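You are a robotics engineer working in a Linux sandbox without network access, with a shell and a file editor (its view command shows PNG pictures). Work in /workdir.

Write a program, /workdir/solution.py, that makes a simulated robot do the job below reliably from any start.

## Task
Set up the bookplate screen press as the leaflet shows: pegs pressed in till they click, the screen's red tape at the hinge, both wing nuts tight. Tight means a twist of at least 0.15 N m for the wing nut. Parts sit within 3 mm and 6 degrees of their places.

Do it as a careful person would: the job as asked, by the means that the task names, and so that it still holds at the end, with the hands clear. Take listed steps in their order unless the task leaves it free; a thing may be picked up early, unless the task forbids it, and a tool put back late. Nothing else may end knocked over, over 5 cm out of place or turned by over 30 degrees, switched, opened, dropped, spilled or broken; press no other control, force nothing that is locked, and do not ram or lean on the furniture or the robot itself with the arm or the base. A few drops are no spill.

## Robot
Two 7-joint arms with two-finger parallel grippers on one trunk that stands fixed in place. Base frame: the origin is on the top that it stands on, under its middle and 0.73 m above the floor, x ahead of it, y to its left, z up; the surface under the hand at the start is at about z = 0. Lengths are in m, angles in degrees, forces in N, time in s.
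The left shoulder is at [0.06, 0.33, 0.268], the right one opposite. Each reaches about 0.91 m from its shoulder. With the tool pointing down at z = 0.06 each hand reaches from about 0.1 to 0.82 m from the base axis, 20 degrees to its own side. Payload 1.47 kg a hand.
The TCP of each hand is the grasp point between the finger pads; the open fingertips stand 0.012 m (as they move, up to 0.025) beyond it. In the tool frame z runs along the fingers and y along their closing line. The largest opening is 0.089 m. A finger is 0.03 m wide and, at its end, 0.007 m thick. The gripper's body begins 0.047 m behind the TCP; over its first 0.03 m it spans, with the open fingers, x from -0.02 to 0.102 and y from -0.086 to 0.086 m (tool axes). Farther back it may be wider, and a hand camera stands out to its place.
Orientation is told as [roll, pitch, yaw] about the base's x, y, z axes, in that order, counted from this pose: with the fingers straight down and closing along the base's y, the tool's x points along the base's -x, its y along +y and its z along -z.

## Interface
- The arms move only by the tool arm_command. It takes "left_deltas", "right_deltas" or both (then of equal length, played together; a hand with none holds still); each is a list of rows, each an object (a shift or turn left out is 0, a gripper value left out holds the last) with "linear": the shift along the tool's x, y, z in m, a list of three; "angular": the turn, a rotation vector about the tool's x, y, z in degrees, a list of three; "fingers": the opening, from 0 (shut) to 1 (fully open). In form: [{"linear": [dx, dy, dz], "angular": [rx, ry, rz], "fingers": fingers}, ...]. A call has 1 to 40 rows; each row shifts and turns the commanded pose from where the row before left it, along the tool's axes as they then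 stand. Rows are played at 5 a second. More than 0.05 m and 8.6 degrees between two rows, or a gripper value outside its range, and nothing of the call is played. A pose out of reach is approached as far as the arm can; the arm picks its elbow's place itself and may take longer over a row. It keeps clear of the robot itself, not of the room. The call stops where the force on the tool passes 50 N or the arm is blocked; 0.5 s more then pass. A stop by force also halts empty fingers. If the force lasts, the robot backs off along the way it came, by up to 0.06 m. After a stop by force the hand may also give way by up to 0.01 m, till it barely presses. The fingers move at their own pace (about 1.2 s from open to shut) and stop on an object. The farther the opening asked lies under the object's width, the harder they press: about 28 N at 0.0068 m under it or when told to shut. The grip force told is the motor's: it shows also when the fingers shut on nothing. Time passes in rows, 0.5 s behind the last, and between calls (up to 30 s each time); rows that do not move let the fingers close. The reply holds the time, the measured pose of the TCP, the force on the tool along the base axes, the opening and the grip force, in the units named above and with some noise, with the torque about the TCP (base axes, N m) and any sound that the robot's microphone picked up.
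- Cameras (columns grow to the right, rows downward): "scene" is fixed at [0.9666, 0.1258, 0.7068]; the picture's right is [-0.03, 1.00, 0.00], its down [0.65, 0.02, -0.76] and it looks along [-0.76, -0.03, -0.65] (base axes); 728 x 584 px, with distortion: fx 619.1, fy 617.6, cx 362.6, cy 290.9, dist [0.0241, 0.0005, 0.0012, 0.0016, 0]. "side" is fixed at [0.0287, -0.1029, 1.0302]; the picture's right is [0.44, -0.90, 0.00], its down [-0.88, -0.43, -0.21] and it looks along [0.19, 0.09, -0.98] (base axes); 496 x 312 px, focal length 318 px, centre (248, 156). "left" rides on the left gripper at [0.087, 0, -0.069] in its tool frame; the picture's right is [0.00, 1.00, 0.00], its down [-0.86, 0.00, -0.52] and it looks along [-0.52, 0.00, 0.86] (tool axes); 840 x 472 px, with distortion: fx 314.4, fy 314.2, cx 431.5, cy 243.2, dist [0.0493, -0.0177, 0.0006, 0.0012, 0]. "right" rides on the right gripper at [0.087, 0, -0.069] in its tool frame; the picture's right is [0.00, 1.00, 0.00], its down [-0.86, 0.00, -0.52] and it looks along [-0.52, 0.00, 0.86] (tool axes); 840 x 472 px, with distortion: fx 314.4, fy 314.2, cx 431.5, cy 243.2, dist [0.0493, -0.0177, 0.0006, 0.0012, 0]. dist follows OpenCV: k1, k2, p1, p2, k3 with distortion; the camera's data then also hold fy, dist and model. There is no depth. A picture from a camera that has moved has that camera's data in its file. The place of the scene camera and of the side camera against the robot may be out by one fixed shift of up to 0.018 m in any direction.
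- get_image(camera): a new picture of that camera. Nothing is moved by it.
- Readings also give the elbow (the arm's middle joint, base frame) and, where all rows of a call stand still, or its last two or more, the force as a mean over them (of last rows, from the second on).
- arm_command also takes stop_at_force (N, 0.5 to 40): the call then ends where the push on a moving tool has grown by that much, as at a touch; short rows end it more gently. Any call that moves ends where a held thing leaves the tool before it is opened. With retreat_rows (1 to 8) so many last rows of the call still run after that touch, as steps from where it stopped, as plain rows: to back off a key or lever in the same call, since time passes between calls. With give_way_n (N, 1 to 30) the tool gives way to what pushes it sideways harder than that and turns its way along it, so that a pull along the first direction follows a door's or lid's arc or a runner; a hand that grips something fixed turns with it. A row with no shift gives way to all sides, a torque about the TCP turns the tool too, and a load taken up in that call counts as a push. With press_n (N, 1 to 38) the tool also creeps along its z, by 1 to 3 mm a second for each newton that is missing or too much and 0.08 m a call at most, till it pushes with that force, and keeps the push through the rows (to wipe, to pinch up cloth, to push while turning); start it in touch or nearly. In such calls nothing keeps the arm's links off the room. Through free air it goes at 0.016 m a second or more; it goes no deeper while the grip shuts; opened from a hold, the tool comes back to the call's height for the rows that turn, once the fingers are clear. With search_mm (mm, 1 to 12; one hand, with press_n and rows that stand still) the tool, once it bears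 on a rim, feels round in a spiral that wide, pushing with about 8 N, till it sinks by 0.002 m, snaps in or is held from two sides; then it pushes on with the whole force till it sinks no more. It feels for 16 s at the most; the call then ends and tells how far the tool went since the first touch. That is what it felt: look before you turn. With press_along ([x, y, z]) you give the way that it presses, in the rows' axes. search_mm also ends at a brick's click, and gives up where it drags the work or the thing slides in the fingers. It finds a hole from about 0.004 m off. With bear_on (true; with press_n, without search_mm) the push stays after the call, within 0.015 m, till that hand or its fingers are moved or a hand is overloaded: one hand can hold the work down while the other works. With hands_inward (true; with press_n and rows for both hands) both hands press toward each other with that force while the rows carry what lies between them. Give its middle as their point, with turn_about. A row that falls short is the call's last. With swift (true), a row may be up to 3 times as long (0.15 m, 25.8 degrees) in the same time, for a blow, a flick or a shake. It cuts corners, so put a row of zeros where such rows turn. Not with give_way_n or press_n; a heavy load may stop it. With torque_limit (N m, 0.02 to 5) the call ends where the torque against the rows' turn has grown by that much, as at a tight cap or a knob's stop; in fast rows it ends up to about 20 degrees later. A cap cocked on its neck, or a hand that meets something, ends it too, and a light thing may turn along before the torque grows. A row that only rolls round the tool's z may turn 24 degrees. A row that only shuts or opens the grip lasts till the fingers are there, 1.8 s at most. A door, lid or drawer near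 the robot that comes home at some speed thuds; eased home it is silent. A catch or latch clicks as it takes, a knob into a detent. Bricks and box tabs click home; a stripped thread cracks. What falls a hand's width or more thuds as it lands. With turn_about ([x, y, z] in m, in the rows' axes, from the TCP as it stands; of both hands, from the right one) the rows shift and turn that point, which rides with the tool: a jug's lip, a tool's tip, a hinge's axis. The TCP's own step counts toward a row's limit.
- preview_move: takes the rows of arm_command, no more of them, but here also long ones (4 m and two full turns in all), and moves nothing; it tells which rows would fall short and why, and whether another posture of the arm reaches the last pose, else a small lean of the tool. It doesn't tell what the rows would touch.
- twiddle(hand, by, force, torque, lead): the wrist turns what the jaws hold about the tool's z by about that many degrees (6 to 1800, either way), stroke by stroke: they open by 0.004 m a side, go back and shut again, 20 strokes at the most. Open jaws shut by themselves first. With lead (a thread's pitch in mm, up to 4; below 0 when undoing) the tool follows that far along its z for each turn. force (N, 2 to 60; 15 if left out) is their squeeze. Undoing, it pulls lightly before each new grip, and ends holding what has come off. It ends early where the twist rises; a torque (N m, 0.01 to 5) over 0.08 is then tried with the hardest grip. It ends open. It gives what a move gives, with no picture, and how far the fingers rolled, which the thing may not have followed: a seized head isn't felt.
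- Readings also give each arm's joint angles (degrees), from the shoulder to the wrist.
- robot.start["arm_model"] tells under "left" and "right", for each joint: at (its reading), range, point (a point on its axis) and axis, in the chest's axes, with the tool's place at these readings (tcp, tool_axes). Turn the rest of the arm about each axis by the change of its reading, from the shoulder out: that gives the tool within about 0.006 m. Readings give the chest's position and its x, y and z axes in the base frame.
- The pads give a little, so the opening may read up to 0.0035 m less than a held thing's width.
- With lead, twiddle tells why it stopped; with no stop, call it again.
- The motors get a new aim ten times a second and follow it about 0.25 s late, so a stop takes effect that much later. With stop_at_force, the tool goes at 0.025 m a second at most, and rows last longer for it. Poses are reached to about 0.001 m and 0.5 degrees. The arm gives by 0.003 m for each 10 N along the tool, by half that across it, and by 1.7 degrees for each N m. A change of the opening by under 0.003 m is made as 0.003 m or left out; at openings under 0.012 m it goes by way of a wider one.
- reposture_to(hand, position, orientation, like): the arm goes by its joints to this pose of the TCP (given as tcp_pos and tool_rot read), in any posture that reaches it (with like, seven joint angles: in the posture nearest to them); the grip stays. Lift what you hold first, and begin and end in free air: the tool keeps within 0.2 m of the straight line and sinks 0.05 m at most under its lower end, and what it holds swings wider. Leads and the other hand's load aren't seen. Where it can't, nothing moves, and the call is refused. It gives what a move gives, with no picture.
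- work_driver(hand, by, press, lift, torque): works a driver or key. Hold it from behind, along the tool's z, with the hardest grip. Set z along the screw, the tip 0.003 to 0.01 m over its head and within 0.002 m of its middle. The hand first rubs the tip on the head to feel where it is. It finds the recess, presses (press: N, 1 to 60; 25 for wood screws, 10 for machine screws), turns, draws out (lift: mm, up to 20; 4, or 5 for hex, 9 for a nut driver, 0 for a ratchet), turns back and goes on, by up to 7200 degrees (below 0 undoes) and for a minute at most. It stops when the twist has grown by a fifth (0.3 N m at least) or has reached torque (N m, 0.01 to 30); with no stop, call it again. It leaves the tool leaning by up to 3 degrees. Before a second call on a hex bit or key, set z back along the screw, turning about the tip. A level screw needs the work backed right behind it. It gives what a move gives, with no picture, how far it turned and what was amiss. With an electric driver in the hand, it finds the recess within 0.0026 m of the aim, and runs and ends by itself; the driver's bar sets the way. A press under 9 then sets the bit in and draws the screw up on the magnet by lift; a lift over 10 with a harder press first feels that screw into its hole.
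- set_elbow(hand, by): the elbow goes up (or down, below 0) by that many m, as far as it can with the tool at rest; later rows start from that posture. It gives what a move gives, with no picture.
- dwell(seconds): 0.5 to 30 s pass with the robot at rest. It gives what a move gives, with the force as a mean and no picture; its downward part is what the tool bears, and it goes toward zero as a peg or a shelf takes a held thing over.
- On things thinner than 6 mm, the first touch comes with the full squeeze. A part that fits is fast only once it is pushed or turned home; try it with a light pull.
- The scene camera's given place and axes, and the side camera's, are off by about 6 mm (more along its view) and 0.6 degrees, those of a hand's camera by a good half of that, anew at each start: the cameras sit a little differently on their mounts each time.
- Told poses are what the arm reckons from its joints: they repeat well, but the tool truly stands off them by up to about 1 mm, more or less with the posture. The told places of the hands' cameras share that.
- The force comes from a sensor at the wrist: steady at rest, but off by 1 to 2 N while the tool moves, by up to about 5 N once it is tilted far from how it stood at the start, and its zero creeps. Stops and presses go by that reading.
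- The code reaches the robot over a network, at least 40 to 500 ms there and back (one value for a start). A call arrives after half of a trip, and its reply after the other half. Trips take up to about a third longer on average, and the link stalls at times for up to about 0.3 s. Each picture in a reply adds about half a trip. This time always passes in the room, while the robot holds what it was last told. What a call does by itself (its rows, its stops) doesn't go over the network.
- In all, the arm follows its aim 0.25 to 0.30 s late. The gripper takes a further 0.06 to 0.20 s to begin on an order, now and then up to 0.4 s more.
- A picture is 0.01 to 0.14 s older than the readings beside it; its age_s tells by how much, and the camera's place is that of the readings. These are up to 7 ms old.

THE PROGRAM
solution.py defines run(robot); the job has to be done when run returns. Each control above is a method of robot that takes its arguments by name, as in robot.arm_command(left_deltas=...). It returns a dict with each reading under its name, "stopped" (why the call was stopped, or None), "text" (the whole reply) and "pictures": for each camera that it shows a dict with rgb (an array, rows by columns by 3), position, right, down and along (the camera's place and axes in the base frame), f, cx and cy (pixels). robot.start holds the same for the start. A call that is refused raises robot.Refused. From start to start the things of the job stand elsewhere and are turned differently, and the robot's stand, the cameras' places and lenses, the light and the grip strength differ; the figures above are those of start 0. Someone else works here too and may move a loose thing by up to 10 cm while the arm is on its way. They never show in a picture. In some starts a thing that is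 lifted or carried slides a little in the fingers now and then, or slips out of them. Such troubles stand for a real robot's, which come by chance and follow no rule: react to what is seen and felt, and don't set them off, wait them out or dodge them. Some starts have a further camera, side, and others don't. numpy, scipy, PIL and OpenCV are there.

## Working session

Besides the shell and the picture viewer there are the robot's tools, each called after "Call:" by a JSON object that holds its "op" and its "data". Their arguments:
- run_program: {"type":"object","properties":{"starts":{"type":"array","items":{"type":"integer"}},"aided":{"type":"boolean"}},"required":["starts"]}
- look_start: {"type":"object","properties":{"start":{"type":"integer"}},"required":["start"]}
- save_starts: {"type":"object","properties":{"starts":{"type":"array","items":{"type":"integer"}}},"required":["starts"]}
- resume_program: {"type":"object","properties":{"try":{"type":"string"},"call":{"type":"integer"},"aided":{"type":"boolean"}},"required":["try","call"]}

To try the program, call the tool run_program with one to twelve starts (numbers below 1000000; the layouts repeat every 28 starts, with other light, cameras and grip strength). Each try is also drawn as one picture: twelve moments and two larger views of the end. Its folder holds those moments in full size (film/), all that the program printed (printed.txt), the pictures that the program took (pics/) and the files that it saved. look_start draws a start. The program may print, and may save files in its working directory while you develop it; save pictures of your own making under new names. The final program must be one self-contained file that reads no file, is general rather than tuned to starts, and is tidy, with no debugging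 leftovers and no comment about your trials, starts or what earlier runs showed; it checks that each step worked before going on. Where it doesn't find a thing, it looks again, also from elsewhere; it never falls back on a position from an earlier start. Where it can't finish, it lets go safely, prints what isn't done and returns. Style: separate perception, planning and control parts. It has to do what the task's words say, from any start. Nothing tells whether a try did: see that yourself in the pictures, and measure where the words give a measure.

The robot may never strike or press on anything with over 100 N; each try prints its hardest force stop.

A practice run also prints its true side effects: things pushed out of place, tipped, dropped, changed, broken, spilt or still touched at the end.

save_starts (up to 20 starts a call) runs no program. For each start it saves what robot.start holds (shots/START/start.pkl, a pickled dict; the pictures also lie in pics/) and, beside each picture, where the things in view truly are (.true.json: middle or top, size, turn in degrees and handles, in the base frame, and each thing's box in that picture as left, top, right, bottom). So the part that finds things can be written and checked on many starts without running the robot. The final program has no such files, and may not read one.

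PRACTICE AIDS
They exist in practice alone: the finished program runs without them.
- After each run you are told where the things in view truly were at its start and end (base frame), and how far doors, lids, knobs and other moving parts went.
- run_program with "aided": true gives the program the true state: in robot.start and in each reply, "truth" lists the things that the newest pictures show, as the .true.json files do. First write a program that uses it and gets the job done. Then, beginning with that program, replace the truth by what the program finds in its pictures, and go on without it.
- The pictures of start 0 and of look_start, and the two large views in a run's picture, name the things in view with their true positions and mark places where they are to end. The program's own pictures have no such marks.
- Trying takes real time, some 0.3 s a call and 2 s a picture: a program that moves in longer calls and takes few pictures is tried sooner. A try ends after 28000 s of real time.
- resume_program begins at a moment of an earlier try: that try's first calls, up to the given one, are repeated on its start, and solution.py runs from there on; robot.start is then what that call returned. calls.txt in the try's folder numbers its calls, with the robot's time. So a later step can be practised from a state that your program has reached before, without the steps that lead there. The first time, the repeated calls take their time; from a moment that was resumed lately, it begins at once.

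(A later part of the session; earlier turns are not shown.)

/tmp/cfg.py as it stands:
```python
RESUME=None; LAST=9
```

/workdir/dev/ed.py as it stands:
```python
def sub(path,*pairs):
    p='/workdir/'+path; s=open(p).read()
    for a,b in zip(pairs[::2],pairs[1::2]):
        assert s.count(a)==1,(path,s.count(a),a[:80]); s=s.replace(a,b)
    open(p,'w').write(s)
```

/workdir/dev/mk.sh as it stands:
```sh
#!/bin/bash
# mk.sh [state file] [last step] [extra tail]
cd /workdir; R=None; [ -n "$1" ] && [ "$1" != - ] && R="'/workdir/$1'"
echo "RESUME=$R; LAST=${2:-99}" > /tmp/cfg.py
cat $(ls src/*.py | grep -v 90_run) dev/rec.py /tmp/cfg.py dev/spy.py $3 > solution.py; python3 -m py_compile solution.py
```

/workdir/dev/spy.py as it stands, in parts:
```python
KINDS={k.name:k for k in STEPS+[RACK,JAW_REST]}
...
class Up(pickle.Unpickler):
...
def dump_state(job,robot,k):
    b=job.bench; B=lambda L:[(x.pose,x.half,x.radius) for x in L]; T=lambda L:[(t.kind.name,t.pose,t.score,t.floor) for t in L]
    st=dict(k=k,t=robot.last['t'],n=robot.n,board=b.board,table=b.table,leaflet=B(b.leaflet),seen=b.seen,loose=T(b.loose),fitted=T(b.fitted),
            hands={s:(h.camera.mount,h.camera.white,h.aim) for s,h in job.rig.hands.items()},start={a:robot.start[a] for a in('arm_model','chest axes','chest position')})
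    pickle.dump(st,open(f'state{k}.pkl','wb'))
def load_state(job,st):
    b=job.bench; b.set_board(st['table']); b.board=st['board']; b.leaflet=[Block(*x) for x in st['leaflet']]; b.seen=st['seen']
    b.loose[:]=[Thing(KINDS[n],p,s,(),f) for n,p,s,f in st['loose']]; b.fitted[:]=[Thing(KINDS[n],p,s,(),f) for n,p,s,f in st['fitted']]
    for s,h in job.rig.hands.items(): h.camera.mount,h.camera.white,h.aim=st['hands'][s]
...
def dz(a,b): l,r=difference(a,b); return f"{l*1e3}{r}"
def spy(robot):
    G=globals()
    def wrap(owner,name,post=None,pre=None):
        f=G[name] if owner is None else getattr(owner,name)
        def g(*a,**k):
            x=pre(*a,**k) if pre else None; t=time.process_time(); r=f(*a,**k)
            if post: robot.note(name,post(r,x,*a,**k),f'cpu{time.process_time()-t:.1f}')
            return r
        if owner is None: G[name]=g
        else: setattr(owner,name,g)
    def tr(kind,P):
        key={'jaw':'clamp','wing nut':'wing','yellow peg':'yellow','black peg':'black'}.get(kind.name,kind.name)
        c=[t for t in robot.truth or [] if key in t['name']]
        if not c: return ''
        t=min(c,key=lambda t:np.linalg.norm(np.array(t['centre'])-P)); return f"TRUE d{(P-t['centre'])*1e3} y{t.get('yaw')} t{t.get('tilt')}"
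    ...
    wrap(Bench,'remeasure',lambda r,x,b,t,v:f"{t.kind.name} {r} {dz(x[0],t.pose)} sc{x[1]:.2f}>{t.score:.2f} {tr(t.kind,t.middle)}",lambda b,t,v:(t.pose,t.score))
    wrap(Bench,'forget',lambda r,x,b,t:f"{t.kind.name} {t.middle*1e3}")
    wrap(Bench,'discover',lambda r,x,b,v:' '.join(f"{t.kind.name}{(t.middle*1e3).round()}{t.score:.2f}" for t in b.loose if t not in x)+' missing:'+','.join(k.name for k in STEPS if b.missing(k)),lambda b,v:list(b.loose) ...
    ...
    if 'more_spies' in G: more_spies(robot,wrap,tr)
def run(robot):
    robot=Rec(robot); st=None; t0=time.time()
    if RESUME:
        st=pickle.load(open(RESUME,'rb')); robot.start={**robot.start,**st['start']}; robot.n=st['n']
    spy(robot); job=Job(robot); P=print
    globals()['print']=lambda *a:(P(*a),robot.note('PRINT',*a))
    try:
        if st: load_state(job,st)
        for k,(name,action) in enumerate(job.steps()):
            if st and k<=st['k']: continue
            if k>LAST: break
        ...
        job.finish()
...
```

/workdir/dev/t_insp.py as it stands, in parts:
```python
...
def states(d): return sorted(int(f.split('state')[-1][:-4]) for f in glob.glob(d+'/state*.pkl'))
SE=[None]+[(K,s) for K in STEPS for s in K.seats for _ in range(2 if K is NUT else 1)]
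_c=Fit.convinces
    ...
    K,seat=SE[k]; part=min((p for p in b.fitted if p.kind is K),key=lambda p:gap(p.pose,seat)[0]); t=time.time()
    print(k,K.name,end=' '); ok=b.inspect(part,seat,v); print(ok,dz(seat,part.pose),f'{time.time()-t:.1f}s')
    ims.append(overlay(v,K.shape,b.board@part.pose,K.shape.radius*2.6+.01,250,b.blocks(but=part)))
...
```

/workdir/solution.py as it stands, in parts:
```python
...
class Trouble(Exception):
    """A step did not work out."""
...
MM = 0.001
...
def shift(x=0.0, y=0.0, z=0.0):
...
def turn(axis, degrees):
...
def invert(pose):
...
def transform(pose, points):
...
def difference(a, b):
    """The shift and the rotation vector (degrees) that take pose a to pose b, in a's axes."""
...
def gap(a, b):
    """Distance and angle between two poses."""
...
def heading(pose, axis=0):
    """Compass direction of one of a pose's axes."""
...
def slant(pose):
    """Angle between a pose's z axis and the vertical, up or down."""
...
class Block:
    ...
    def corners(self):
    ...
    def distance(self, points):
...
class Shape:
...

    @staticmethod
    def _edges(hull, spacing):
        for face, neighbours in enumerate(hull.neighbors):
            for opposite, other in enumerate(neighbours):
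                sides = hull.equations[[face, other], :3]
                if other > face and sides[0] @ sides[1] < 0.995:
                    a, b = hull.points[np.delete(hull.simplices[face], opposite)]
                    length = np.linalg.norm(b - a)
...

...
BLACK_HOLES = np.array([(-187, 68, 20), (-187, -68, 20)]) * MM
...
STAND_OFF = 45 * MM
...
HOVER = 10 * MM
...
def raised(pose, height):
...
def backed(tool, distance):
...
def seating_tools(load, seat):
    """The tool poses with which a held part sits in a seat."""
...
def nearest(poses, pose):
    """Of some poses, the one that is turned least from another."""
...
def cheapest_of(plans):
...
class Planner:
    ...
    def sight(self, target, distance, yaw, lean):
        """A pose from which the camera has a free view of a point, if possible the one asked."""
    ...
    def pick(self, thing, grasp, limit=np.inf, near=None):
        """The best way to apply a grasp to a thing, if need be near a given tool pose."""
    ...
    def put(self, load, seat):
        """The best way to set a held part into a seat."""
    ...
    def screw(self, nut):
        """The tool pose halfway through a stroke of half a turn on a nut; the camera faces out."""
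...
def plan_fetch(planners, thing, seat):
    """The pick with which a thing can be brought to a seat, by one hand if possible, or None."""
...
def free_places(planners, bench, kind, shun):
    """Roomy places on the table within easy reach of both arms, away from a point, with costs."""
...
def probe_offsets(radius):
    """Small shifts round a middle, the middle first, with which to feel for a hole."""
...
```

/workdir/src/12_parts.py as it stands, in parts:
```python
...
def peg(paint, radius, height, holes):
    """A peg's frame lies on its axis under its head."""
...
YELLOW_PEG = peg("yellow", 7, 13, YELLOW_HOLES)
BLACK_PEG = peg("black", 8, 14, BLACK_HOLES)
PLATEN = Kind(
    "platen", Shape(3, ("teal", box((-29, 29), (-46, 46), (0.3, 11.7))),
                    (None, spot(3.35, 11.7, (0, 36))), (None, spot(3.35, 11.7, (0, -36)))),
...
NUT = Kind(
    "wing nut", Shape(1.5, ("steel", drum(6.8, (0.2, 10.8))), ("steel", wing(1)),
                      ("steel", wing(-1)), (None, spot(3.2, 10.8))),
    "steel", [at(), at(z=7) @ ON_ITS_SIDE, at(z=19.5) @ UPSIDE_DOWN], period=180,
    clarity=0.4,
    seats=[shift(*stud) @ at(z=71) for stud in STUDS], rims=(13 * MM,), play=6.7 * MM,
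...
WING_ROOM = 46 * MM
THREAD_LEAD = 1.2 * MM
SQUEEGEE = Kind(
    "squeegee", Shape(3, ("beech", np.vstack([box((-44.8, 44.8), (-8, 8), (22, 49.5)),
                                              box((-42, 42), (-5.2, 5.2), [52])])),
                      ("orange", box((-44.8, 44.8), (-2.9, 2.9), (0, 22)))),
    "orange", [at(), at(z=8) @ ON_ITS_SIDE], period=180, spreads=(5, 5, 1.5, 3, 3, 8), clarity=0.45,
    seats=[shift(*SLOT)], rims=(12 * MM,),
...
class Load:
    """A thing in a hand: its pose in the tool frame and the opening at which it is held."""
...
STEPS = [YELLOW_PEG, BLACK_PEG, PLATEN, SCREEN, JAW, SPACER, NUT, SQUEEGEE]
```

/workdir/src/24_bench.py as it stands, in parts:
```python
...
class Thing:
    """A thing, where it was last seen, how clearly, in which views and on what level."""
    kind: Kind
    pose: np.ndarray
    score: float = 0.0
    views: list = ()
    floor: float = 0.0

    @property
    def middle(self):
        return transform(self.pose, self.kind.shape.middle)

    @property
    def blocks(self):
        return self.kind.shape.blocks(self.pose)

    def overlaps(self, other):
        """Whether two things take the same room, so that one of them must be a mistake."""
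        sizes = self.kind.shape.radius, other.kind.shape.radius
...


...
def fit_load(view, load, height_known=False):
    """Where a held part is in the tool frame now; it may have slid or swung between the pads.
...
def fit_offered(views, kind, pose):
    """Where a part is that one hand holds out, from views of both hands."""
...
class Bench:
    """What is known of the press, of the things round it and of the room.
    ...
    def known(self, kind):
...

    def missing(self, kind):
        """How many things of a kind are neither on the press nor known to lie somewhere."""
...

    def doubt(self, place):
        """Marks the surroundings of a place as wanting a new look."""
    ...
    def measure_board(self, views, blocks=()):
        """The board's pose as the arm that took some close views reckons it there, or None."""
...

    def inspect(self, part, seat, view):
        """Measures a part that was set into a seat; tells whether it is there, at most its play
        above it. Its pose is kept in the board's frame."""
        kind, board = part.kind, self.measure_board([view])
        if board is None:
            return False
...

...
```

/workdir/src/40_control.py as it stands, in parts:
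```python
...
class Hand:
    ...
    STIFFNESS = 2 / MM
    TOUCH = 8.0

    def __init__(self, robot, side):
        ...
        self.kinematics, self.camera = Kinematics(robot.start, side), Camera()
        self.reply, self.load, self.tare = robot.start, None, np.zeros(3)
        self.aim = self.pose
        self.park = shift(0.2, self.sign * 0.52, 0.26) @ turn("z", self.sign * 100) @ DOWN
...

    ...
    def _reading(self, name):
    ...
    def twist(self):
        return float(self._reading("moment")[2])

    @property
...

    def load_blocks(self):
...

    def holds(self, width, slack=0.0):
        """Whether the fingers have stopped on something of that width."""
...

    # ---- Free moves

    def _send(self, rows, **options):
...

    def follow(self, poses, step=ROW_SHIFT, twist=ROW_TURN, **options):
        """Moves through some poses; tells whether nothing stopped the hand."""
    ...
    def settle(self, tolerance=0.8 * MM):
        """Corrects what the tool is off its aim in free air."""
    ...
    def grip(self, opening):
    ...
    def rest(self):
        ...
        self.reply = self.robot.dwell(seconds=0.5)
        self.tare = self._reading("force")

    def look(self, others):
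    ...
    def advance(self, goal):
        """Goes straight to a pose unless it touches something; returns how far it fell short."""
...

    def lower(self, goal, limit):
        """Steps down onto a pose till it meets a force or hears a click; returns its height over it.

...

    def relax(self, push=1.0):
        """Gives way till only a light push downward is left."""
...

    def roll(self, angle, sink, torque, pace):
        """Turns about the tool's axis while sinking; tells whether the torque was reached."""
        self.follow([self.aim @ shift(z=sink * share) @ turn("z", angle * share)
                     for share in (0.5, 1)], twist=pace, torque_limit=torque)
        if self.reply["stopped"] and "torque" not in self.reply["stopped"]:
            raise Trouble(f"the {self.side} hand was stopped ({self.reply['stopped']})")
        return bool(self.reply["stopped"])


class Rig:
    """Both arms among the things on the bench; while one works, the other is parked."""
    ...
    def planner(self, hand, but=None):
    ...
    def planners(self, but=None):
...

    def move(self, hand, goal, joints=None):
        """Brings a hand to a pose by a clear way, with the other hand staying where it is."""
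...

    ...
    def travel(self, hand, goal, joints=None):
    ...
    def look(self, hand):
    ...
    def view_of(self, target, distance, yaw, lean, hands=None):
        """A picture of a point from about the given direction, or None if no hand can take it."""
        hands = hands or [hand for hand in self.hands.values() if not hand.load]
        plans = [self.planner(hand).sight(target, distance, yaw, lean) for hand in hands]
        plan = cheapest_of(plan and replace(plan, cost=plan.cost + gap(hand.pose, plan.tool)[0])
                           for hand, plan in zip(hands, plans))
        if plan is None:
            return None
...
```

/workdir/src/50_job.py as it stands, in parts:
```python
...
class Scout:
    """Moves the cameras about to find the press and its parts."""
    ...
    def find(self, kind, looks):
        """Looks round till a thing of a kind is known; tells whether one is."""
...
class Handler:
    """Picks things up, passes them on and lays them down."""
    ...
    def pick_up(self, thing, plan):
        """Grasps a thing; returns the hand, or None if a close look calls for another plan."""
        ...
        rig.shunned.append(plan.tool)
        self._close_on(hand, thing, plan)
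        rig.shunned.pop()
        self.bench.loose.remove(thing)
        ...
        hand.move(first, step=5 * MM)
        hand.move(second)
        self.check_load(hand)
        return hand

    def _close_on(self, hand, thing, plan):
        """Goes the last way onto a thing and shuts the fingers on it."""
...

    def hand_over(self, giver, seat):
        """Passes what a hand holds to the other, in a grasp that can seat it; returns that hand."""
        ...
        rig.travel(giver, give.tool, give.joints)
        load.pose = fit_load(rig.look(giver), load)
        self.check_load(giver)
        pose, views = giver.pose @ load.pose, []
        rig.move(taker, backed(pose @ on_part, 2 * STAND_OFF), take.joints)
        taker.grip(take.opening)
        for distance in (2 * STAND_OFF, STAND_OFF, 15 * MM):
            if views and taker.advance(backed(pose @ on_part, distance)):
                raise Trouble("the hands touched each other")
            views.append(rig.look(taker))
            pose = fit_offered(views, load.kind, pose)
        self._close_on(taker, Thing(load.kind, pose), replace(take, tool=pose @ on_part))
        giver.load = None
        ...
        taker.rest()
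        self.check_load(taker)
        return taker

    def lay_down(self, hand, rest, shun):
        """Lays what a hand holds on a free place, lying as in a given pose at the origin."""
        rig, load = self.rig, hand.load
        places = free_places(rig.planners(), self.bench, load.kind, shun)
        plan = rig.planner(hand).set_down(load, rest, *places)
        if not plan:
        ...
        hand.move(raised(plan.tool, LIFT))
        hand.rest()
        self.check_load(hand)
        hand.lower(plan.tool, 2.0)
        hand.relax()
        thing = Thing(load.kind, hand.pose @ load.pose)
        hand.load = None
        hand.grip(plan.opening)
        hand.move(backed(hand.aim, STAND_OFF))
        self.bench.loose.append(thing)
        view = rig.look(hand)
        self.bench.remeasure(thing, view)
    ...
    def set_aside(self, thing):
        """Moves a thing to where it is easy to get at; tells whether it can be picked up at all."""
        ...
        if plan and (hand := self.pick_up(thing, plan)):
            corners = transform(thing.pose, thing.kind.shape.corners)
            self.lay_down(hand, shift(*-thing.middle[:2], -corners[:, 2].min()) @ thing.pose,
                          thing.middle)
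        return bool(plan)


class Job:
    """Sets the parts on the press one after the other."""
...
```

```bash
cd /workdir
cat > /tmp/e.py <<'EOF'
exec(open('/workdir/dev/ed.py').read())
s=open('/workdir/src/50_job.py').read()
i=s.index('class Job:')
s=s[:i]+'''class Setter:
    """Sets parts into their seats on the press and makes them fast."""
    PEG_PUSH = 40.0
    TORQUE = 0.35

    def __init__(self, rig):
        self.rig, self.bench = rig, rig.bench

    def place(self, hand, seat):
        """Brings what a hand holds into a seat and lets go; a peg is pressed home on the way."""
        kind = hand.load.kind
        plan = self._insert(hand, seat)
        if kind in PEGS and not hand.clicked:
            hand.lower(plan.tool, self.PEG_PUSH)
        part = Thing(kind, invert(self.bench.board) @ plan.tool @ hand.load.pose, seat=seat,
                     fast=hand.clicked if kind in PEGS else kind is not NUT)
        self.bench.fitted.append(part)
        hand.let_go(plan.opening)
        self._confirm(part, hand)

    def _insert(self, hand, seat):
        """Feels for the seat with what a hand holds; returns the plan with the tool's last goal."""
        load, kind = hand.load, hand.load.kind
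        plan, board = self._hover(hand, seat)
        height = kind.rims[0]
        for radius in (1.1 * MM, 1.7 * MM, 2.4 * MM):
            for offset in probe_offsets(radius):
                goal = nearest(seating_tools(load, board @ seat), hand.aim)
                aim = shift(*turn("z", heading(goal, 1) - 90)[:2, :2] @ offset) @ goal
                hand.move(raised(aim, height + 2.5 * MM))
                hand.settle()
                hand.rest()
                hand.check_load()
                height = hand.lower(aim, 5.0)
                if kind.play + 1.5 * MM < height < kind.rims[0] - 1.5 * MM and not hand.clicked:
                    height = hand.lower(aim, 12.0)
                if height < kind.play + 2.8 * MM or hand.clicked:
                    return replace(plan, tool=aim)
                hand.move(raised(aim, height + 2.5 * MM))
                if not offset.any():
                    excess = height - kind.rims[0]
                    if excess > 1.5 * MM:
                        load.pose = invert(goal) @ raised(goal @ load.pose, -excess)
                        height -= excess
                    board = self._measure(hand, height_known=excess > 1.5 * MM)
        raise Trouble(f"the {kind.name} did not go into its place")

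    def _hover(self, hand, seat):
        """Holds a part over its seat; returns the plan and the board's pose as seen from there."""
        load = hand.load
        for _ in range(3):
            plan = self.rig.planner(hand).put(load, self.bench.board @ seat)
            if not plan:
                raise Trouble(f"the {load.kind.name} cannot be seated as it is held")
            self.rig.travel(hand, raised(plan.tool, load.kind.rims[0] + HOVER), plan.joints)
            board = self._measure(hand)
            goal = nearest(seating_tools(load, board @ seat), plan.tool)
            if np.all(np.less(gap(goal, plan.tool), (5 * MM, 5))):
                return plan, board
        raise Trouble(f"the {load.kind.name} does not keep still in the fingers")

    def _measure(self, hand, height_known=False):
        """Measures the held part and the board in one picture; returns the board's pose."""
        view = self.rig.look(hand)
        hand.check_load()
        hand.load.pose = fit_load(view, hand.load, height_known)
        board = self.bench.measure_board([view], hand.load_blocks())
        return self.bench.board if board is None else board

    def _confirm(self, part, hand):
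        """Checks in a picture that a part is in its seat; if need be, from several sides."""
        view = self.rig.look(hand)
        for yaw in (0, 120, 240, None):
            if view and self.bench.inspect(part, view):
                return
            if yaw is not None:
                middle = transform(self.bench.board, part.middle)
                view = self.rig.view_of(middle, 0.17 + part.kind.shape.radius, yaw, 25)
        self.bench.fitted.remove(part)
        self.bench.doubt(middle)
        raise Trouble(f"the {part.kind.name} is not in its place")

    def press_home(self, peg):
        """Takes a new hold of a peg that stands in its hole and presses it till it clicks."""
        rig = self.rig
        proud = Thing(peg.kind, raised(self.bench.board @ peg.seat, peg.kind.play))
        plan = cheapest_of(planner.pick(proud, grasp) for planner in rig.planners(peg)
                           for grasp in peg.kind.puts)
        if not plan:
            raise Trouble("no hand can get at the peg")
        hand = rig.hands[plan.side]
        rig.travel(hand, backed(plan.tool, STAND_OFF), plan.joints)
        hand.grip(plan.opening)
        self._confirm(peg, hand)
        tool = raised(self.bench.board @ peg.seat, peg.kind.play) @ invert(proud.pose) @ plan.tool
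        hand.take(tool, plan.grasp, peg.kind.name)
        hand.relax()
        hand.lower(raised(tool, -peg.kind.play), self.PEG_PUSH)
        peg.fast = hand.clicked
        hand.let_go(plan.opening)
        if not peg.fast:
            raise Trouble("the peg did not click")

    def tighten(self, nut):
        """Runs a wing nut down its stud by half turns till it takes the torque."""
        rig, bench = self.rig, self.bench
        plan = rig.handiest([planner.screw(bench.board @ nut.seat) for planner in rig.planners(nut)])
        if not plan:
            raise Trouble("no hand can turn the wing nut")
        hand = rig.hands[plan.side]

        def hold():
            """The tool pose that holds the nut, and its angle to the middle of the stroke."""
            pose = bench.board @ nut.pose
            angle = (heading(plan.tool) - heading(pose) + 90) % 180 - 90
            axis = transform(bench.board, nut.seat[:3, 3])
            return (shift(*axis[:2] - plan.tool[:2, 3], nut.height) @ plan.tool @ turn("z", angle),
                    angle)

        rig.travel(hand, raised(hold()[0], STAND_OFF), plan.joints)
        hand.grip(WING_ROOM)
        if not bench.inspect(nut, rig.look(hand)):
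            self._confirm(nut, hand)
            raise Trouble("the wing nut did not show clearly")
        tool, angle = hold()
        hand.move(raised(tool, STAND_OFF))
        hand.take(tool, NUT_GRIP, NUT.name)
        try:
            for stroke in range(20):
                hand.relax(3.0 if stroke < 2 else 1.0)
                if hand.roll(90 - angle, THREAD_LEAD, 0.8 * self.TORQUE):
                    break
                hand.regrip(-180, WING_ROOM)
                angle = -90
            twist = hand.wrench(self.TORQUE)
        finally:
            hand.let_go(WING_ROOM)
        self._confirm(nut, hand)
        nut.fast = twist >= self.TORQUE and nut.height < 3 * MM
        if not nut.fast:
            raise Trouble(f"the wing nut took {twist:.2f} N m at {nut.height / MM:.1f} mm up")


class Job:
    """Sets the parts on the press one after the other."""
    ATTEMPTS = 8

    def __init__(self, robot):
        self.rig = Rig(robot)
        self.bench, self.scout = self.rig.bench, Scout(self.rig)
        self.handler, self.setter = Handler(self.rig), Setter(self.rig)
        self.troubles = Trouble, robot.Refused

    def steps(self):
        """Each step's name with the action that does it."""
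        yield "finding the press and its parts", self.scout.survey
        for kind in STEPS:
            for number, seat in enumerate(kind.seats, 1):
                name = f"{kind.name} {number}" if len(kind.seats) > 1 else kind.name
                yield name, partial(self.install, kind, seat)

    def attempt(self, name, action):
        """Tries a step till it works; tells whether it did."""
        for _ in range(self.ATTEMPTS):
            try:
                action()
                return True
            except self.troubles as trouble:
                print(f"{name}: {trouble}")
                self.recover()
        return False

    def install(self, kind, seat):
        if not self.bench.part_in(seat):
            self.setter.place(self.fetch(kind, self.bench.board @ seat), seat)
        part = self.bench.part_in(seat)
        if not part.fast:
            (self.setter.tighten if kind is NUT else self.setter.press_home)(part)

    def fetch(self, kind, seat):
        """Gets a thing of a kind into a grasp that can seat it; returns the hand."""
        for _ in range(8):
            self.search(kind)
            plans = [(plan_fetch(self.rig.planners(thing), thing, seat), thing)
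                     for thing in self.bench.known(kind)]
            plans = [(plan, thing) for plan, thing in plans if plan]
            if not plans:
                self.make_way(kind)
                continue
            plan, thing = min(plans, key=lambda entry: entry[0].cost)
            if hand := self.handler.pick_up(thing, plan):
                return self.handler.hand_over(hand, seat) if plan.grasp in kind.takes else hand
        raise Trouble(f"no {kind.name} could be picked up")

    def search(self, kind):
        """Makes sure that a thing of a kind is known; it may lie under a fallen squeegee."""
        if not self.scout.find(kind, 6):
            for thing in self.bench.known(SQUEEGEE):
                if slant(thing.pose) > 45:
                    self.bench.doubt(thing.middle)
                    self.handler.set_aside(thing)
            if not self.scout.find(kind, 16):
                raise Trouble(f"no {kind.name} was found")

    def make_way(self, kind):
        """Moves a thing that cannot be fetched from where it lies, or else one of its neighbours."""
        wanted = self.bench.known(kind)
        neighbours = {thing: min(block.distance(other.middle) for block in thing.blocks
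                                 for other in wanted)
                      for thing in self.bench.loose if thing.kind.seats}
        for thing in sorted(neighbours, key=neighbours.get):
            if neighbours[thing] < 0.1 and self.handler.set_aside(thing):
                return
        raise Trouble(f"the {kind.name} lies where no hand can get at it")

    def recover(self):
        """Brings both hands clear and empty, so that a step can begin anew."""
        for hand in sorted(self.rig.hands.values(), key=lambda hand: bool(hand.load)):
            for _ in range(3):
                try:
                    self.handler.clear(hand)
                    break
                except self.troubles as trouble:
                    print(f"clearing the {hand.side} hand: {trouble}")

    def finish(self):
        """Parks both hands."""
        for hand in self.rig.hands.values():
            self.attempt(f"parking the {hand.side} hand", partial(self.rig.park, hand))
'''
open('/workdir/src/50_job.py','w').write(s)
open('/workdir/src/90_run.py','w').write('''

def run(robot):
    job = Job(robot)
    steps = list(job.steps())
    while steps and job.attempt(*steps[0]):
        steps.pop(0)
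    job.finish()
    print("Not done: " + ", ".join(name for name, _ in steps) if steps else "The press is set up.")
''')
sub('src/50_job.py','''        self._close_on(hand, thing, plan)
        rig.shunned.pop()''','''        self._grasp(hand, thing, plan)
        rig.shunned.pop()''','''        hand.move(second)
        self.check_load(hand)
''','''        hand.move(second)
        hand.check_load()
''',s[s.index('    def _close_on('):s.index('    def hand_over(')],'''    @staticmethod
    def _grasp(hand, thing, plan):
        hand.take(plan.tool, plan.grasp, thing.kind.name)
        off = difference(plan.tool, hand.pose)[0] * (1, 0, 1)
        hand.load = Load(thing.kind, invert(plan.tool @ shift(*off)) @ thing.pose, hand.opening)

''','''        load.pose = fit_load(rig.look(giver), load)
        self.check_load(giver)
        pose, views = giver.pose @ load.pose, []
''','''        views = [rig.look(giver)]
        giver.check_load()
        load.pose = fit_load(views[0], load)
        pose = offered = giver.pose @ load.pose
''','''            if views and taker.advance(backed(pose @ on_part, distance)):
''','''            if len(views) > 1 and taker.advance(backed(pose @ on_part, distance)):
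''','''            pose = fit_offered(views, load.kind, pose)
        self._close_on(taker,''','''            pose = fit_offered(views, load.kind, offered)
        self._grasp(taker,''','''        self.check_load(taker)
''','''        taker.check_load()
''','''        hand.rest()
        self.check_load(hand)
        hand.lower(plan.tool, 2.0)
        hand.relax()
        thing = Thing(load.kind, hand.pose @ load.pose)
        hand.load = None
        hand.grip(plan.opening)
        hand.move(backed(hand.aim, STAND_OFF))
        self.bench.loose.append(thing)
''','''        hand.rest()
        hand.check_load()
        hand.lower(plan.tool, 2.0)
        thing = Thing(load.kind, hand.pose @ load.pose)
        self.bench.loose.append(thing)
        hand.let_go(plan.opening)
''','''    def lay_down(self, hand, rest, shun):
        """Lays what a hand holds on a free place, lying as in a given pose at the origin."""
        rig, load = self.rig, hand.load
        places = free_places(rig.planners(), self.bench, load.kind, shun)
''','''    def lay_down(self, hand, pose):
        """Lays what a hand holds on a free place away from a pose, the same way up as there."""
        rig, load, shape = self.rig, hand.load, hand.load.kind.shape
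        middle = transform(pose, shape.middle)
        rest = shift(*-middle[:2], -transform(pose, shape.corners)[:, 2].min()) @ pose
        places = free_places(rig.planners(), self.bench, load.kind, middle)
''','''            corners = transform(thing.pose, thing.kind.shape.corners)
            self.lay_down(hand, shift(*-thing.middle[:2], -corners[:, 2].min()) @ thing.pose,
                          thing.middle)
        return bool(plan)
''','''            self.lay_down(hand, thing.pose)
        return bool(plan)

    def clear(self, hand):
        """Backs a hand off after some trouble, and lays down what it still holds."""
        if hand.load:
            hand.rest()
            if hand.has_lost_load:
                hand.load = None
                self.bench.doubt(hand.pose[:3, 3])
        if hand.load:
            if hand.pose[2, 3] < 0.16:
                hand.advance(raised(hand.aim, 35 * MM))
            self.lay_down(hand, hand.pose @ hand.load.pose)
        elif hand.pose[2, 3] < 0.2:
            hand.advance(backed(hand.aim, STAND_OFF))
''')
sub('src/40_control.py','''    # ---- Free moves
''','''    @property
    def has_lost_load(self):
        return self.opening < min(self.load.width / 2, 10 * MM)

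    def check_load(self):
        if self.has_lost_load:
            raise Trouble(f"the {self.load.kind.name} slipped out of the fingers")

    # ---- Free moves
''','''    def lower(self, goal, limit):''','''    def take(self, tool, grasp, name):
        """Goes the last way to a tool pose and shuts the fingers on the thing there."""
        opening = self.opening
        self.move(backed(tool, min(STAND_OFF, gap(self.pose, tool)[0])))
        short = self.advance(backed(tool, 8 * MM))
        if not short:
            self.settle(1.0 * MM)
            short = self.advance(tool)
        if short > 2.5 * MM:
            raise Trouble(f"the fingers touched something on their way to the {name}")
        self.grip(0)
        if not self.holds(grasp.width, grasp.slack):
            self.grip(opening)
            raise Trouble(f"the fingers did not close on the {name}")

    def let_go(self, opening):
        """Takes the push off what the fingers hold, opens them and rises clear."""
        self.load = None
        self.relax()
        self.grip(opening)
        self.move(raised(self.aim, 10 * MM), step=5 * MM)
        self.move(raised(self.aim, STAND_OFF - 10 * MM))

    def lower(self, goal, limit):''',
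'''    def roll(self, angle, sink, torque, pace):
        """Turns about the tool's axis while sinking; tells whether the torque was reached."""
        self.follow([self.aim @ shift(z=sink * share) @ turn("z", angle * share)
                     for share in (0.5, 1)], twist=pace, torque_limit=torque)
        if self.reply["stopped"] and "torque" not in self.reply["stopped"]:
            raise Trouble(f"the {self.side} hand was stopped ({self.reply['stopped']})")
        return bool(self.reply["stopped"])
''','''    def roll(self, angle, lead, torque):
        """Turns a nut along its thread; tells whether it met the torque on the way."""
        self.follow([self.aim @ shift(z=lead * part / 360) @ turn("z", part)
                     for part in (angle / 2, angle)], twist=18, torque_limit=torque)
        if self.reply["stopped"] and "torque" not in self.reply["stopped"]:
            raise Trouble(f"the {self.side} hand was stopped ({self.reply['stopped']})")
        return bool(self.reply["stopped"])

    def regrip(self, angle, opening):
        """Opens the fingers, rolls by an angle and shuts them again."""
        self.relax()
        self.grip(opening)
        self.move(self.aim @ turn("z", angle / 2), self.aim @ turn("z", angle), twist=23)
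        self.grip(0)

    def wrench(self, torque):
        """Turns a nut on by small steps till the wrist reads a torque; returns the last reading."""
        for _ in range(16):
            self.move(self.aim @ turn("z", 4))
            if self.twist >= torque:
                break
        twist = self.twist
        self.move(self.aim @ turn("z", -self.TWIST_GIVE * twist))
        return twist
''','''    TOUCH = 8.0
''','''    TWIST_GIVE = 1.7
    TOUCH = 8.0
''','''        return float(self._reading("moment")[2])
''','''        return float(self._reading("moment")[2]) - self.twist_tare
''','''        self.reply, self.load, self.tare = robot.start, None, np.zeros(3)
''','''        self.reply, self.load, self.tare, self.twist_tare = robot.start, None, np.zeros(3), 0.0
''','''        self.tare = self._reading("force")
''','''        self.tare, self.twist_tare = self._reading("force"), self._reading("moment")[2]
''','''        plans = [self.planner(hand).sight(target, distance, yaw, lean) for hand in hands]
        plan = cheapest_of(plan and replace(plan, cost=plan.cost + gap(hand.pose, plan.tool)[0])
                           for hand, plan in zip(hands, plans))
''','''        plan = self.handiest([self.planner(hand).sight(target, distance, yaw, lean)
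                              for hand in hands])
''','''    def move(self, hand, goal, joints=None):''','''    def handiest(self, plans):
        """The cheapest of some plans if the way there is counted, too."""
        return min(filter(None, plans), default=None,
                   key=lambda plan: plan.cost + gap(self.hands[plan.side].pose, plan.tool)[0])

    def move(self, hand, goal, joints=None):''')
sub('src/12_parts.py','''BLACK_PEG = peg("black", 8, 14, BLACK_HOLES)
''','''BLACK_PEG = peg("black", 8, 14, BLACK_HOLES)
PEGS = YELLOW_PEG, BLACK_PEG
''')
sub('src/24_bench.py','''    """A thing, where it was last seen, how clearly, in which views and on what level."""
''','''    """A thing, where it was last seen, how clearly, in which views and on what level.

    A part on the press has a seat and is fast once it needs no more pressing or turning; its pose
    is in the board's frame.
    """
''','''    floor: float = 0.0

''','''    floor: float = 0.0
    seat: np.ndarray = None
    fast: bool = False

    @property
    def height(self):
        """How far it stands above its seat."""
        return self.pose[2, 3] - self.seat[2, 3]

''','''    def inspect(self, part, seat, view):
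        """Measures a part that was set into a seat; tells whether it is there, at most its play
        above it. Its pose is kept in the board's frame."""
        kind, board = part.kind, self.measure_board([view])
''','''    def inspect(self, part, view):
        """Measures a part that was set into its seat; tells whether it is there."""
        kind, seat, board = part.kind, part.seat, self.measure_board([view])
''','''    def missing(self, kind):''','''    def part_in(self, seat):
        return next((part for part in self.fitted if part.seat is seat), None)

    def missing(self, kind):''')
sub('dev/spy.py',"T=lambda L:[(t.kind.name,t.pose,t.score,t.floor) for t in L]","T=lambda L:[(t.kind.name,t.pose,t.score,t.floor) for t in L]",
"b.fitted[:]=[Thing(KINDS[n],p,s,(),f) for n,p,s,f in st['fitted']]","b.fitted[:]=[Thing(KINDS[n],p,s,(),f,min(KINDS[n].seats,key=lambda S:gap(S,p)[0]),True) for n,p,s,f in st['fitted']]",
"    wrap(Bench,'forget'","""    wrap(Bench,'inspect',lambda r,x,b,p,v:f"{p.kind.name} {r} {dz(p.seat,p.pose)} {tr(p.kind,transform(b.board,p.middle))}")
    wrap(Hand,'wrench',lambda r,x,h,t:f"{r:.2f} in {robot.n-x} calls",lambda h,t:robot.n)
    wrap(Bench,'forget'""")
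sub('dev/t_insp.py'," for _ in range(2 if K is NUT else 1)","","b.inspect(part,seat,v)","b.inspect(part,v)")
EOF
python3 /tmp/e.py && dev/mk.sh - 99 && python3 -m pyflakes solution.py 2>&1 | head
```

```text
python3.13: No module named pyflakes
```

```bash
cd /workdir && cat > /tmp/e.py <<'EOF'
exec(open('/workdir/dev/ed.py').read())
sub('src/50_job.py','''        hand = rig.hands[plan.side]
        rig.travel(hand, backed(plan.tool, STAND_OFF), plan.joints)
        hand.grip(plan.opening)
        self._confirm(peg, hand)
''','''        hand = self._come_over(peg, plan)
''','''        hand = rig.hands[plan.side]

        def hold():''','''
        def hold():''','''        rig.travel(hand, raised(hold()[0], STAND_OFF), plan.joints)
        hand.grip(WING_ROOM)
        if not bench.inspect(nut, rig.look(hand)):
            self._confirm(nut, hand)
            raise Trouble("the wing nut did not show clearly")
''','''        hand = self._come_over(nut, replace(plan, tool=hold()[0]))
''','''    def press_home(self, peg):''','''    def _come_over(self, part, plan):
        """Brings a hand near a part in its seat and measures both it and the board from there."""
        hand = self.rig.hands[plan.side]
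        self.rig.travel(hand, backed(plan.tool, STAND_OFF), plan.joints)
        hand.grip(plan.opening)
        if not self.bench.inspect(part, self.rig.look(hand)):
            self._confirm(part, hand)
            self.rig.shunned.append(plan.tool)
            raise Trouble(f"the {part.kind.name} did not show clearly")
        return hand

    def press_home(self, peg):''')
EOF
python3 /tmp/e.py && dev/mk.sh - 99
```

```text
(no output)
```

Call:
{"op": "run_program", "data": {"starts": [29,58,87,116], "aided": true}}

```text
start 29: the program ran to its end; ended at 1614 s after 854 calls; force stops 0; side effects: none; picture: runs/025_start29/film.png
truly, at the start (base frame, m): teal platen middle [0.153, 0.223, 0.006], turned 94.0 degrees; bookplate screen middle [0.422, 0.391, 0.01], turned 7.0 degrees; red clamp jaw middle [0.128, 0.414, 0.005], turned -113.0 degrees; white spacer middle [0.206, -0.181, 0.005], turned 143.0 degrees; red clamp jaw middle [0.126, 0.026, 0.005], turned 31.0 degrees; white spacer middle [0.231, -0.076, 0.005], turned 1.0 degrees; small squeegee middle [0.448, -0.324, 0.026], turned 97.0 degrees; yellow register peg middle [0.345, -0.085, 0.016], turned -89.0 degrees; yellow register peg middle [0.128, -0.116, 0.007], turned -27.0 degrees; yellow register peg middle [0.346, -0.173, 0.016], turned -89.0 degrees; black rest peg middle [0.182, 0.014, 0.008], turned 13.0 degrees; black rest peg middle [0.077, -0.062, 0.008], turned -28.0 degrees; wing nut middle [0.446, -0.142, 0.007], turned -128.0 degrees; wing nut middle [0.527, -0.17, 0.007], turned 68.0 degrees; hinge bar middle [0.427, 0.08, 0.034], turned to -0.0 degrees (shut 0.0, open 70.0); screen press board middle [0.356, 0.07, 0.02], turned -90.0 degrees
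truly, at the end (base frame, m): teal platen middle [0.335, 0.08, 0.026], turned 90.0 degrees; bookplate screen middle [0.334, 0.08, 0.045], turned -90.0 degrees; red clamp jaw middle [0.42, 0.024, 0.048], turned -89.0 degrees; white spacer middle [0.425, 0.135, 0.067], turned -171.0 degrees; red clamp jaw middle [0.42, 0.135, 0.048], turned -90.0 degrees; white spacer middle [0.425, 0.025, 0.067], turned 1.0 degrees; small squeegee middle [0.448, -0.324, 0.026], turned 97.0 degrees; black rest peg middle [0.27, 0.012, 0.023], turned 112.0 degrees; wing nut middle [0.491, -0.173, 0.007], turned 84.0 degrees; wing nut middle [0.528, -0.166, 0.007], turned -12.0 degrees; jaw rest middle [0.257, 0.3, 0.013], turned -90.0 degrees
truly, parts that move: hinge bar turns from 0 (shut) to 70 (open) degrees: -0 at the start, -0 to -0 on the way, -0 at the end
jaw 2: the fingers touched something on their way to the jaw
jaw 2: the fingers touched something on their way to the jaw
wing nut 1: the fingers did not close on the wing nut
wing nut 1: the fingers did not close on the wing nut
wing nut 1: the fingers did not close on the wing nut
wing nut 1: the fingers touched something on their way to the wing nut
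wing nut 1: the fingers touched something on their way to the wing nut
wing nut 1: the fingers did not close on the wing nut
wing nut 1: the fingers did not close on the wing nut
wing nut 1: the fingers did not close on the wing nut
GAVE UP wing nut 1
real 1380s cpu 127s

start 58: the program ran to its end; ended at 1876 s after 1169 calls; force stops 0; side effects: none; picture: runs/025_start58/film.png
truly, at the start (base frame, m): teal platen middle [0.307, 0.589, 0.006], turned 16.0 degrees; bookplate screen middle [0.415, 0.41, 0.01], turned -88.0 degrees; red clamp jaw middle [0.182, 0.604, 0.005], turned 167.0 degrees; white spacer middle [0.445, -0.175, 0.005], turned -97.0 degrees; red clamp jaw middle [0.168, 0.339, 0.005], turned -102.0 degrees; white spacer middle [0.197, 0.262, 0.005], turned 112.0 degrees; small squeegee middle [0.589, -0.116, 0.026], turned -35.0 degrees; yellow register peg middle [0.396, -0.01, 0.007], turned -163.0 degrees; yellow register peg middle [0.309, -0.041, 0.016], turned -91.0 degrees; yellow register peg middle [0.308, -0.085, 0.016], turned -91.0 degrees; black rest peg middle [0.263, -0.018, 0.016], turned -91.0 degrees; black rest peg middle [0.109, -0.026, 0.008], turned 164.0 degrees; wing nut middle [0.464, 0.002, 0.007], turned -164.0 degrees; wing nut middle [0.408, -0.101, 0.007], turned 38.0 degrees; hinge bar middle [0.427, 0.18, 0.034], turned to -0.0 degrees (shut 0.0, open 70.0); screen press board middle [0.356, 0.17, 0.02], turned -90.0 degrees
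truly, at the end (base frame, m): teal platen middle [0.335, 0.179, 0.026], turned -91.0 degrees; bookplate screen middle [0.335, 0.18, 0.045], turned -91.0 degrees; red clamp jaw middle [0.421, 0.234, 0.048], turned -93.0 degrees; white spacer middle [0.425, 0.234, 0.067], turned 27.0 degrees; red clamp jaw middle [0.419, 0.123, 0.048], turned -92.0 degrees; white spacer middle [0.423, 0.123, 0.067], turned -142.0 degrees; small squeegee middle [0.323, 0.07, 0.046], turned -90.0 degrees; black rest peg middle [0.27, 0.248, 0.022], turned -51.0 degrees; black rest peg middle [0.269, 0.112, 0.023], turned 88.0 degrees; wing nut middle [0.424, 0.123, 0.081], turned -15.0 degrees; wing nut middle [0.425, 0.233, 0.081], turned -41.0 degrees; jaw rest middle [0.257, 0.4, 0.013], turned -90.0 degrees
truly, parts that move: hinge bar turns from 0 (shut) to 70 (open) degrees: -0 at the start, -0 to 0.3 on the way, 0.2 at the end
jaw 2: the right hand fell short (None)
wing nut 1: the wing nut took 0.17 N m at 0.3 mm up
real 2193s cpu 96s

start 87: the program ran to its end; ended at 1608 s after 1153 calls; force stops 0; side effects: none; picture: runs/025_start87/film.png
truly, at the start (base frame, m): teal platen middle [0.223, 0.561, 0.006], turned -179.0 degrees; bookplate screen middle [0.376, 0.47, 0.01], turned -81.0 degrees; red clamp jaw middle [0.1, 0.154, 0.005], turned 88.0 degrees; white spacer middle [0.429, -0.045, 0.005], turned -2.0 degrees; red clamp jaw middle [0.202, 0.34, 0.02], turned 67.0 degrees; white spacer middle [0.336, -0.186, 0.005], turned -144.0 degrees; small squeegee middle [0.165, -0.145, 0.026], turned -16.0 degrees; yellow register peg middle [0.279, 0.0, 0.016], turned -93.0 degrees; yellow register peg middle [0.277, -0.044, 0.016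], turned -93.0 degrees; yellow register peg middle [0.274, -0.087, 0.016], turned -93.0 degrees; black rest peg middle [0.06, 0.068, 0.008], turned 33.0 degrees; black rest peg middle [0.177, -0.037, 0.008], turned -75.0 degrees; wing nut middle [0.385, 0.008, 0.007], turned -13.0 degrees; wing nut middle [0.417, -0.116, 0.007], turned 112.0 degrees; hinge bar middle [0.377, 0.18, 0.034], turned to -0.0 degrees (shut 0.0, open 70.0); leaflet middle [0.571, 0.143, 0.133], turned -91.0 degrees
truly, at the end (base frame, m): teal platen middle [0.284, 0.18, 0.026], turned 90.0 degrees; bookplate screen middle [0.285, 0.179, 0.045], turned -90.0 degrees; red clamp jaw middle [0.369, 0.235, 0.049], turned -90.0 degrees; white spacer middle [0.375, 0.125, 0.067], turned 150.0 degrees; red clamp jaw middle [0.369, 0.125, 0.049], turned -90.0 degrees; white spacer middle [0.374, 0.234, 0.067], turned -69.0 degrees; small squeegee middle [0.274, 0.07, 0.046], turned -90.0 degrees; black rest peg middle [0.219, 0.112, 0.023], turned -36.0 degrees; wing nut middle [0.375, 0.125, 0.082], turned 41.0 degrees; wing nut middle [0.375, 0.235, 0.082], turned -134.0 degrees; jaw rest middle [0.227, 0.384, 0.013], turned -98.0 degrees; screen press board middle [0.305, 0.17, 0.02], turned -90.0 degrees; hinge bar middle [0.376, 0.18, 0.034], turned to 0.4 degrees (shut 0.0, open 70.0)
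truly, parts that move: hinge bar turns from 0 (shut) to 70 (open) degrees: -0 at the start, -0 to 0.4 on the way, 0.4 at the end
black peg 1: the right hand fell short (None)
clearing the left hand: there is no place to lay the black peg down
clearing the left hand: there is no place to lay the black peg down
clearing the left hand: there is no place to lay the black peg down
real 1817s cpu 94s

start 116: the program ran to its end; ended at 1356 s after 912 calls; force stops 0; side effects: none; picture: runs/025_start116/film.png
truly, at the start (base frame, m): teal platen middle [0.175, 0.209, 0.006], turned 88.0 degrees; bookplate screen middle [0.402, 0.042, 0.01], turned 173.0 degrees; red clamp jaw middle [0.282, 0.245, 0.005], turned -153.0 degrees; white spacer middle [0.399, -0.506, 0.005], turned 164.0 degrees; red clamp jaw middle [0.128, -0.188, 0.005], turned 101.0 degrees; white spacer middle [0.192, -0.403, 0.005], turned -11.0 degrees; small squeegee middle [0.19, -0.493, 0.008], turned 142.0 degrees; yellow register peg middle [0.308, -0.342, 0.016], turned -88.0 degrees; yellow register peg middle [0.31, -0.386, 0.016], turned -88.0 degrees; yellow register peg middle [0.432, -0.463, 0.007], turned 163.0 degrees; black rest peg middle [0.263, -0.366, 0.016], turned -88.0 degrees; black rest peg middle [0.265, -0.41, 0.016], turned -88.0 degrees; wing nut middle [0.466, -0.416, 0.007], turned -146.0 degrees; wing nut middle [0.631, -0.382, 0.007], turned -13.0 degrees; hinge bar middle [0.427, -0.17, 0.034], turned to -0.0 degrees (shut 0.0, open 70.0); leaflet middle [0.621, -0.122, 0.133], turned -89.0 degrees
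truly, at the end (base frame, m): bookplate screen middle [0.333, -0.169, 0.045], turned -90.0 degrees; red clamp jaw middle [0.419, -0.115, 0.048], turned -89.0 degrees; white spacer middle [0.425, -0.115, 0.067], turned -79.0 degrees; red clamp jaw middle [0.419, -0.225, 0.049], turned -90.0 degrees; white spacer middle [0.425, -0.225, 0.067], turned 76.0 degrees; small squeegee middle [0.19, -0.493, 0.008], turned 142.0 degrees; black rest peg middle [0.269, -0.102, 0.022], turned 78.0 degrees; black rest peg middle [0.27, -0.238, 0.023], turned -44.0 degrees; wing nut middle [0.425, -0.114, 0.081], turned 55.0 degrees; wing nut middle [0.631, -0.382, 0.007], turned -13.0 degrees; peg rack middle [0.303, -0.41, 0.011], turned -88.0 degrees; screen press board middle [0.356, -0.18, 0.02], turned -90.0 degrees
truly, parts that move: hinge bar turns from 0 (shut) to 70 (open) degrees: -0 at the start, -0 to 0.2 on the way, 0.2 at the end
spacer 2: the spacer cannot be seated as it is held
wing nut 2: the wing nut lies where no hand can get at it
wing nut 2: the wing nut lies where no hand can get at it
wing nut 2: the wing nut lies where no hand can get at it
wing nut 2: the wing nut lies where no hand can get at it
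wing nut 2: the wing nut lies where no hand can get at it
wing nut 2: the wing nut lies where no hand can get at it
wing nut 2: the wing nut lies where no hand can get at it
wing nut 2: the wing nut lies where no hand can get at it
GAVE UP wing nut 2
real 1336s cpu 106s
```

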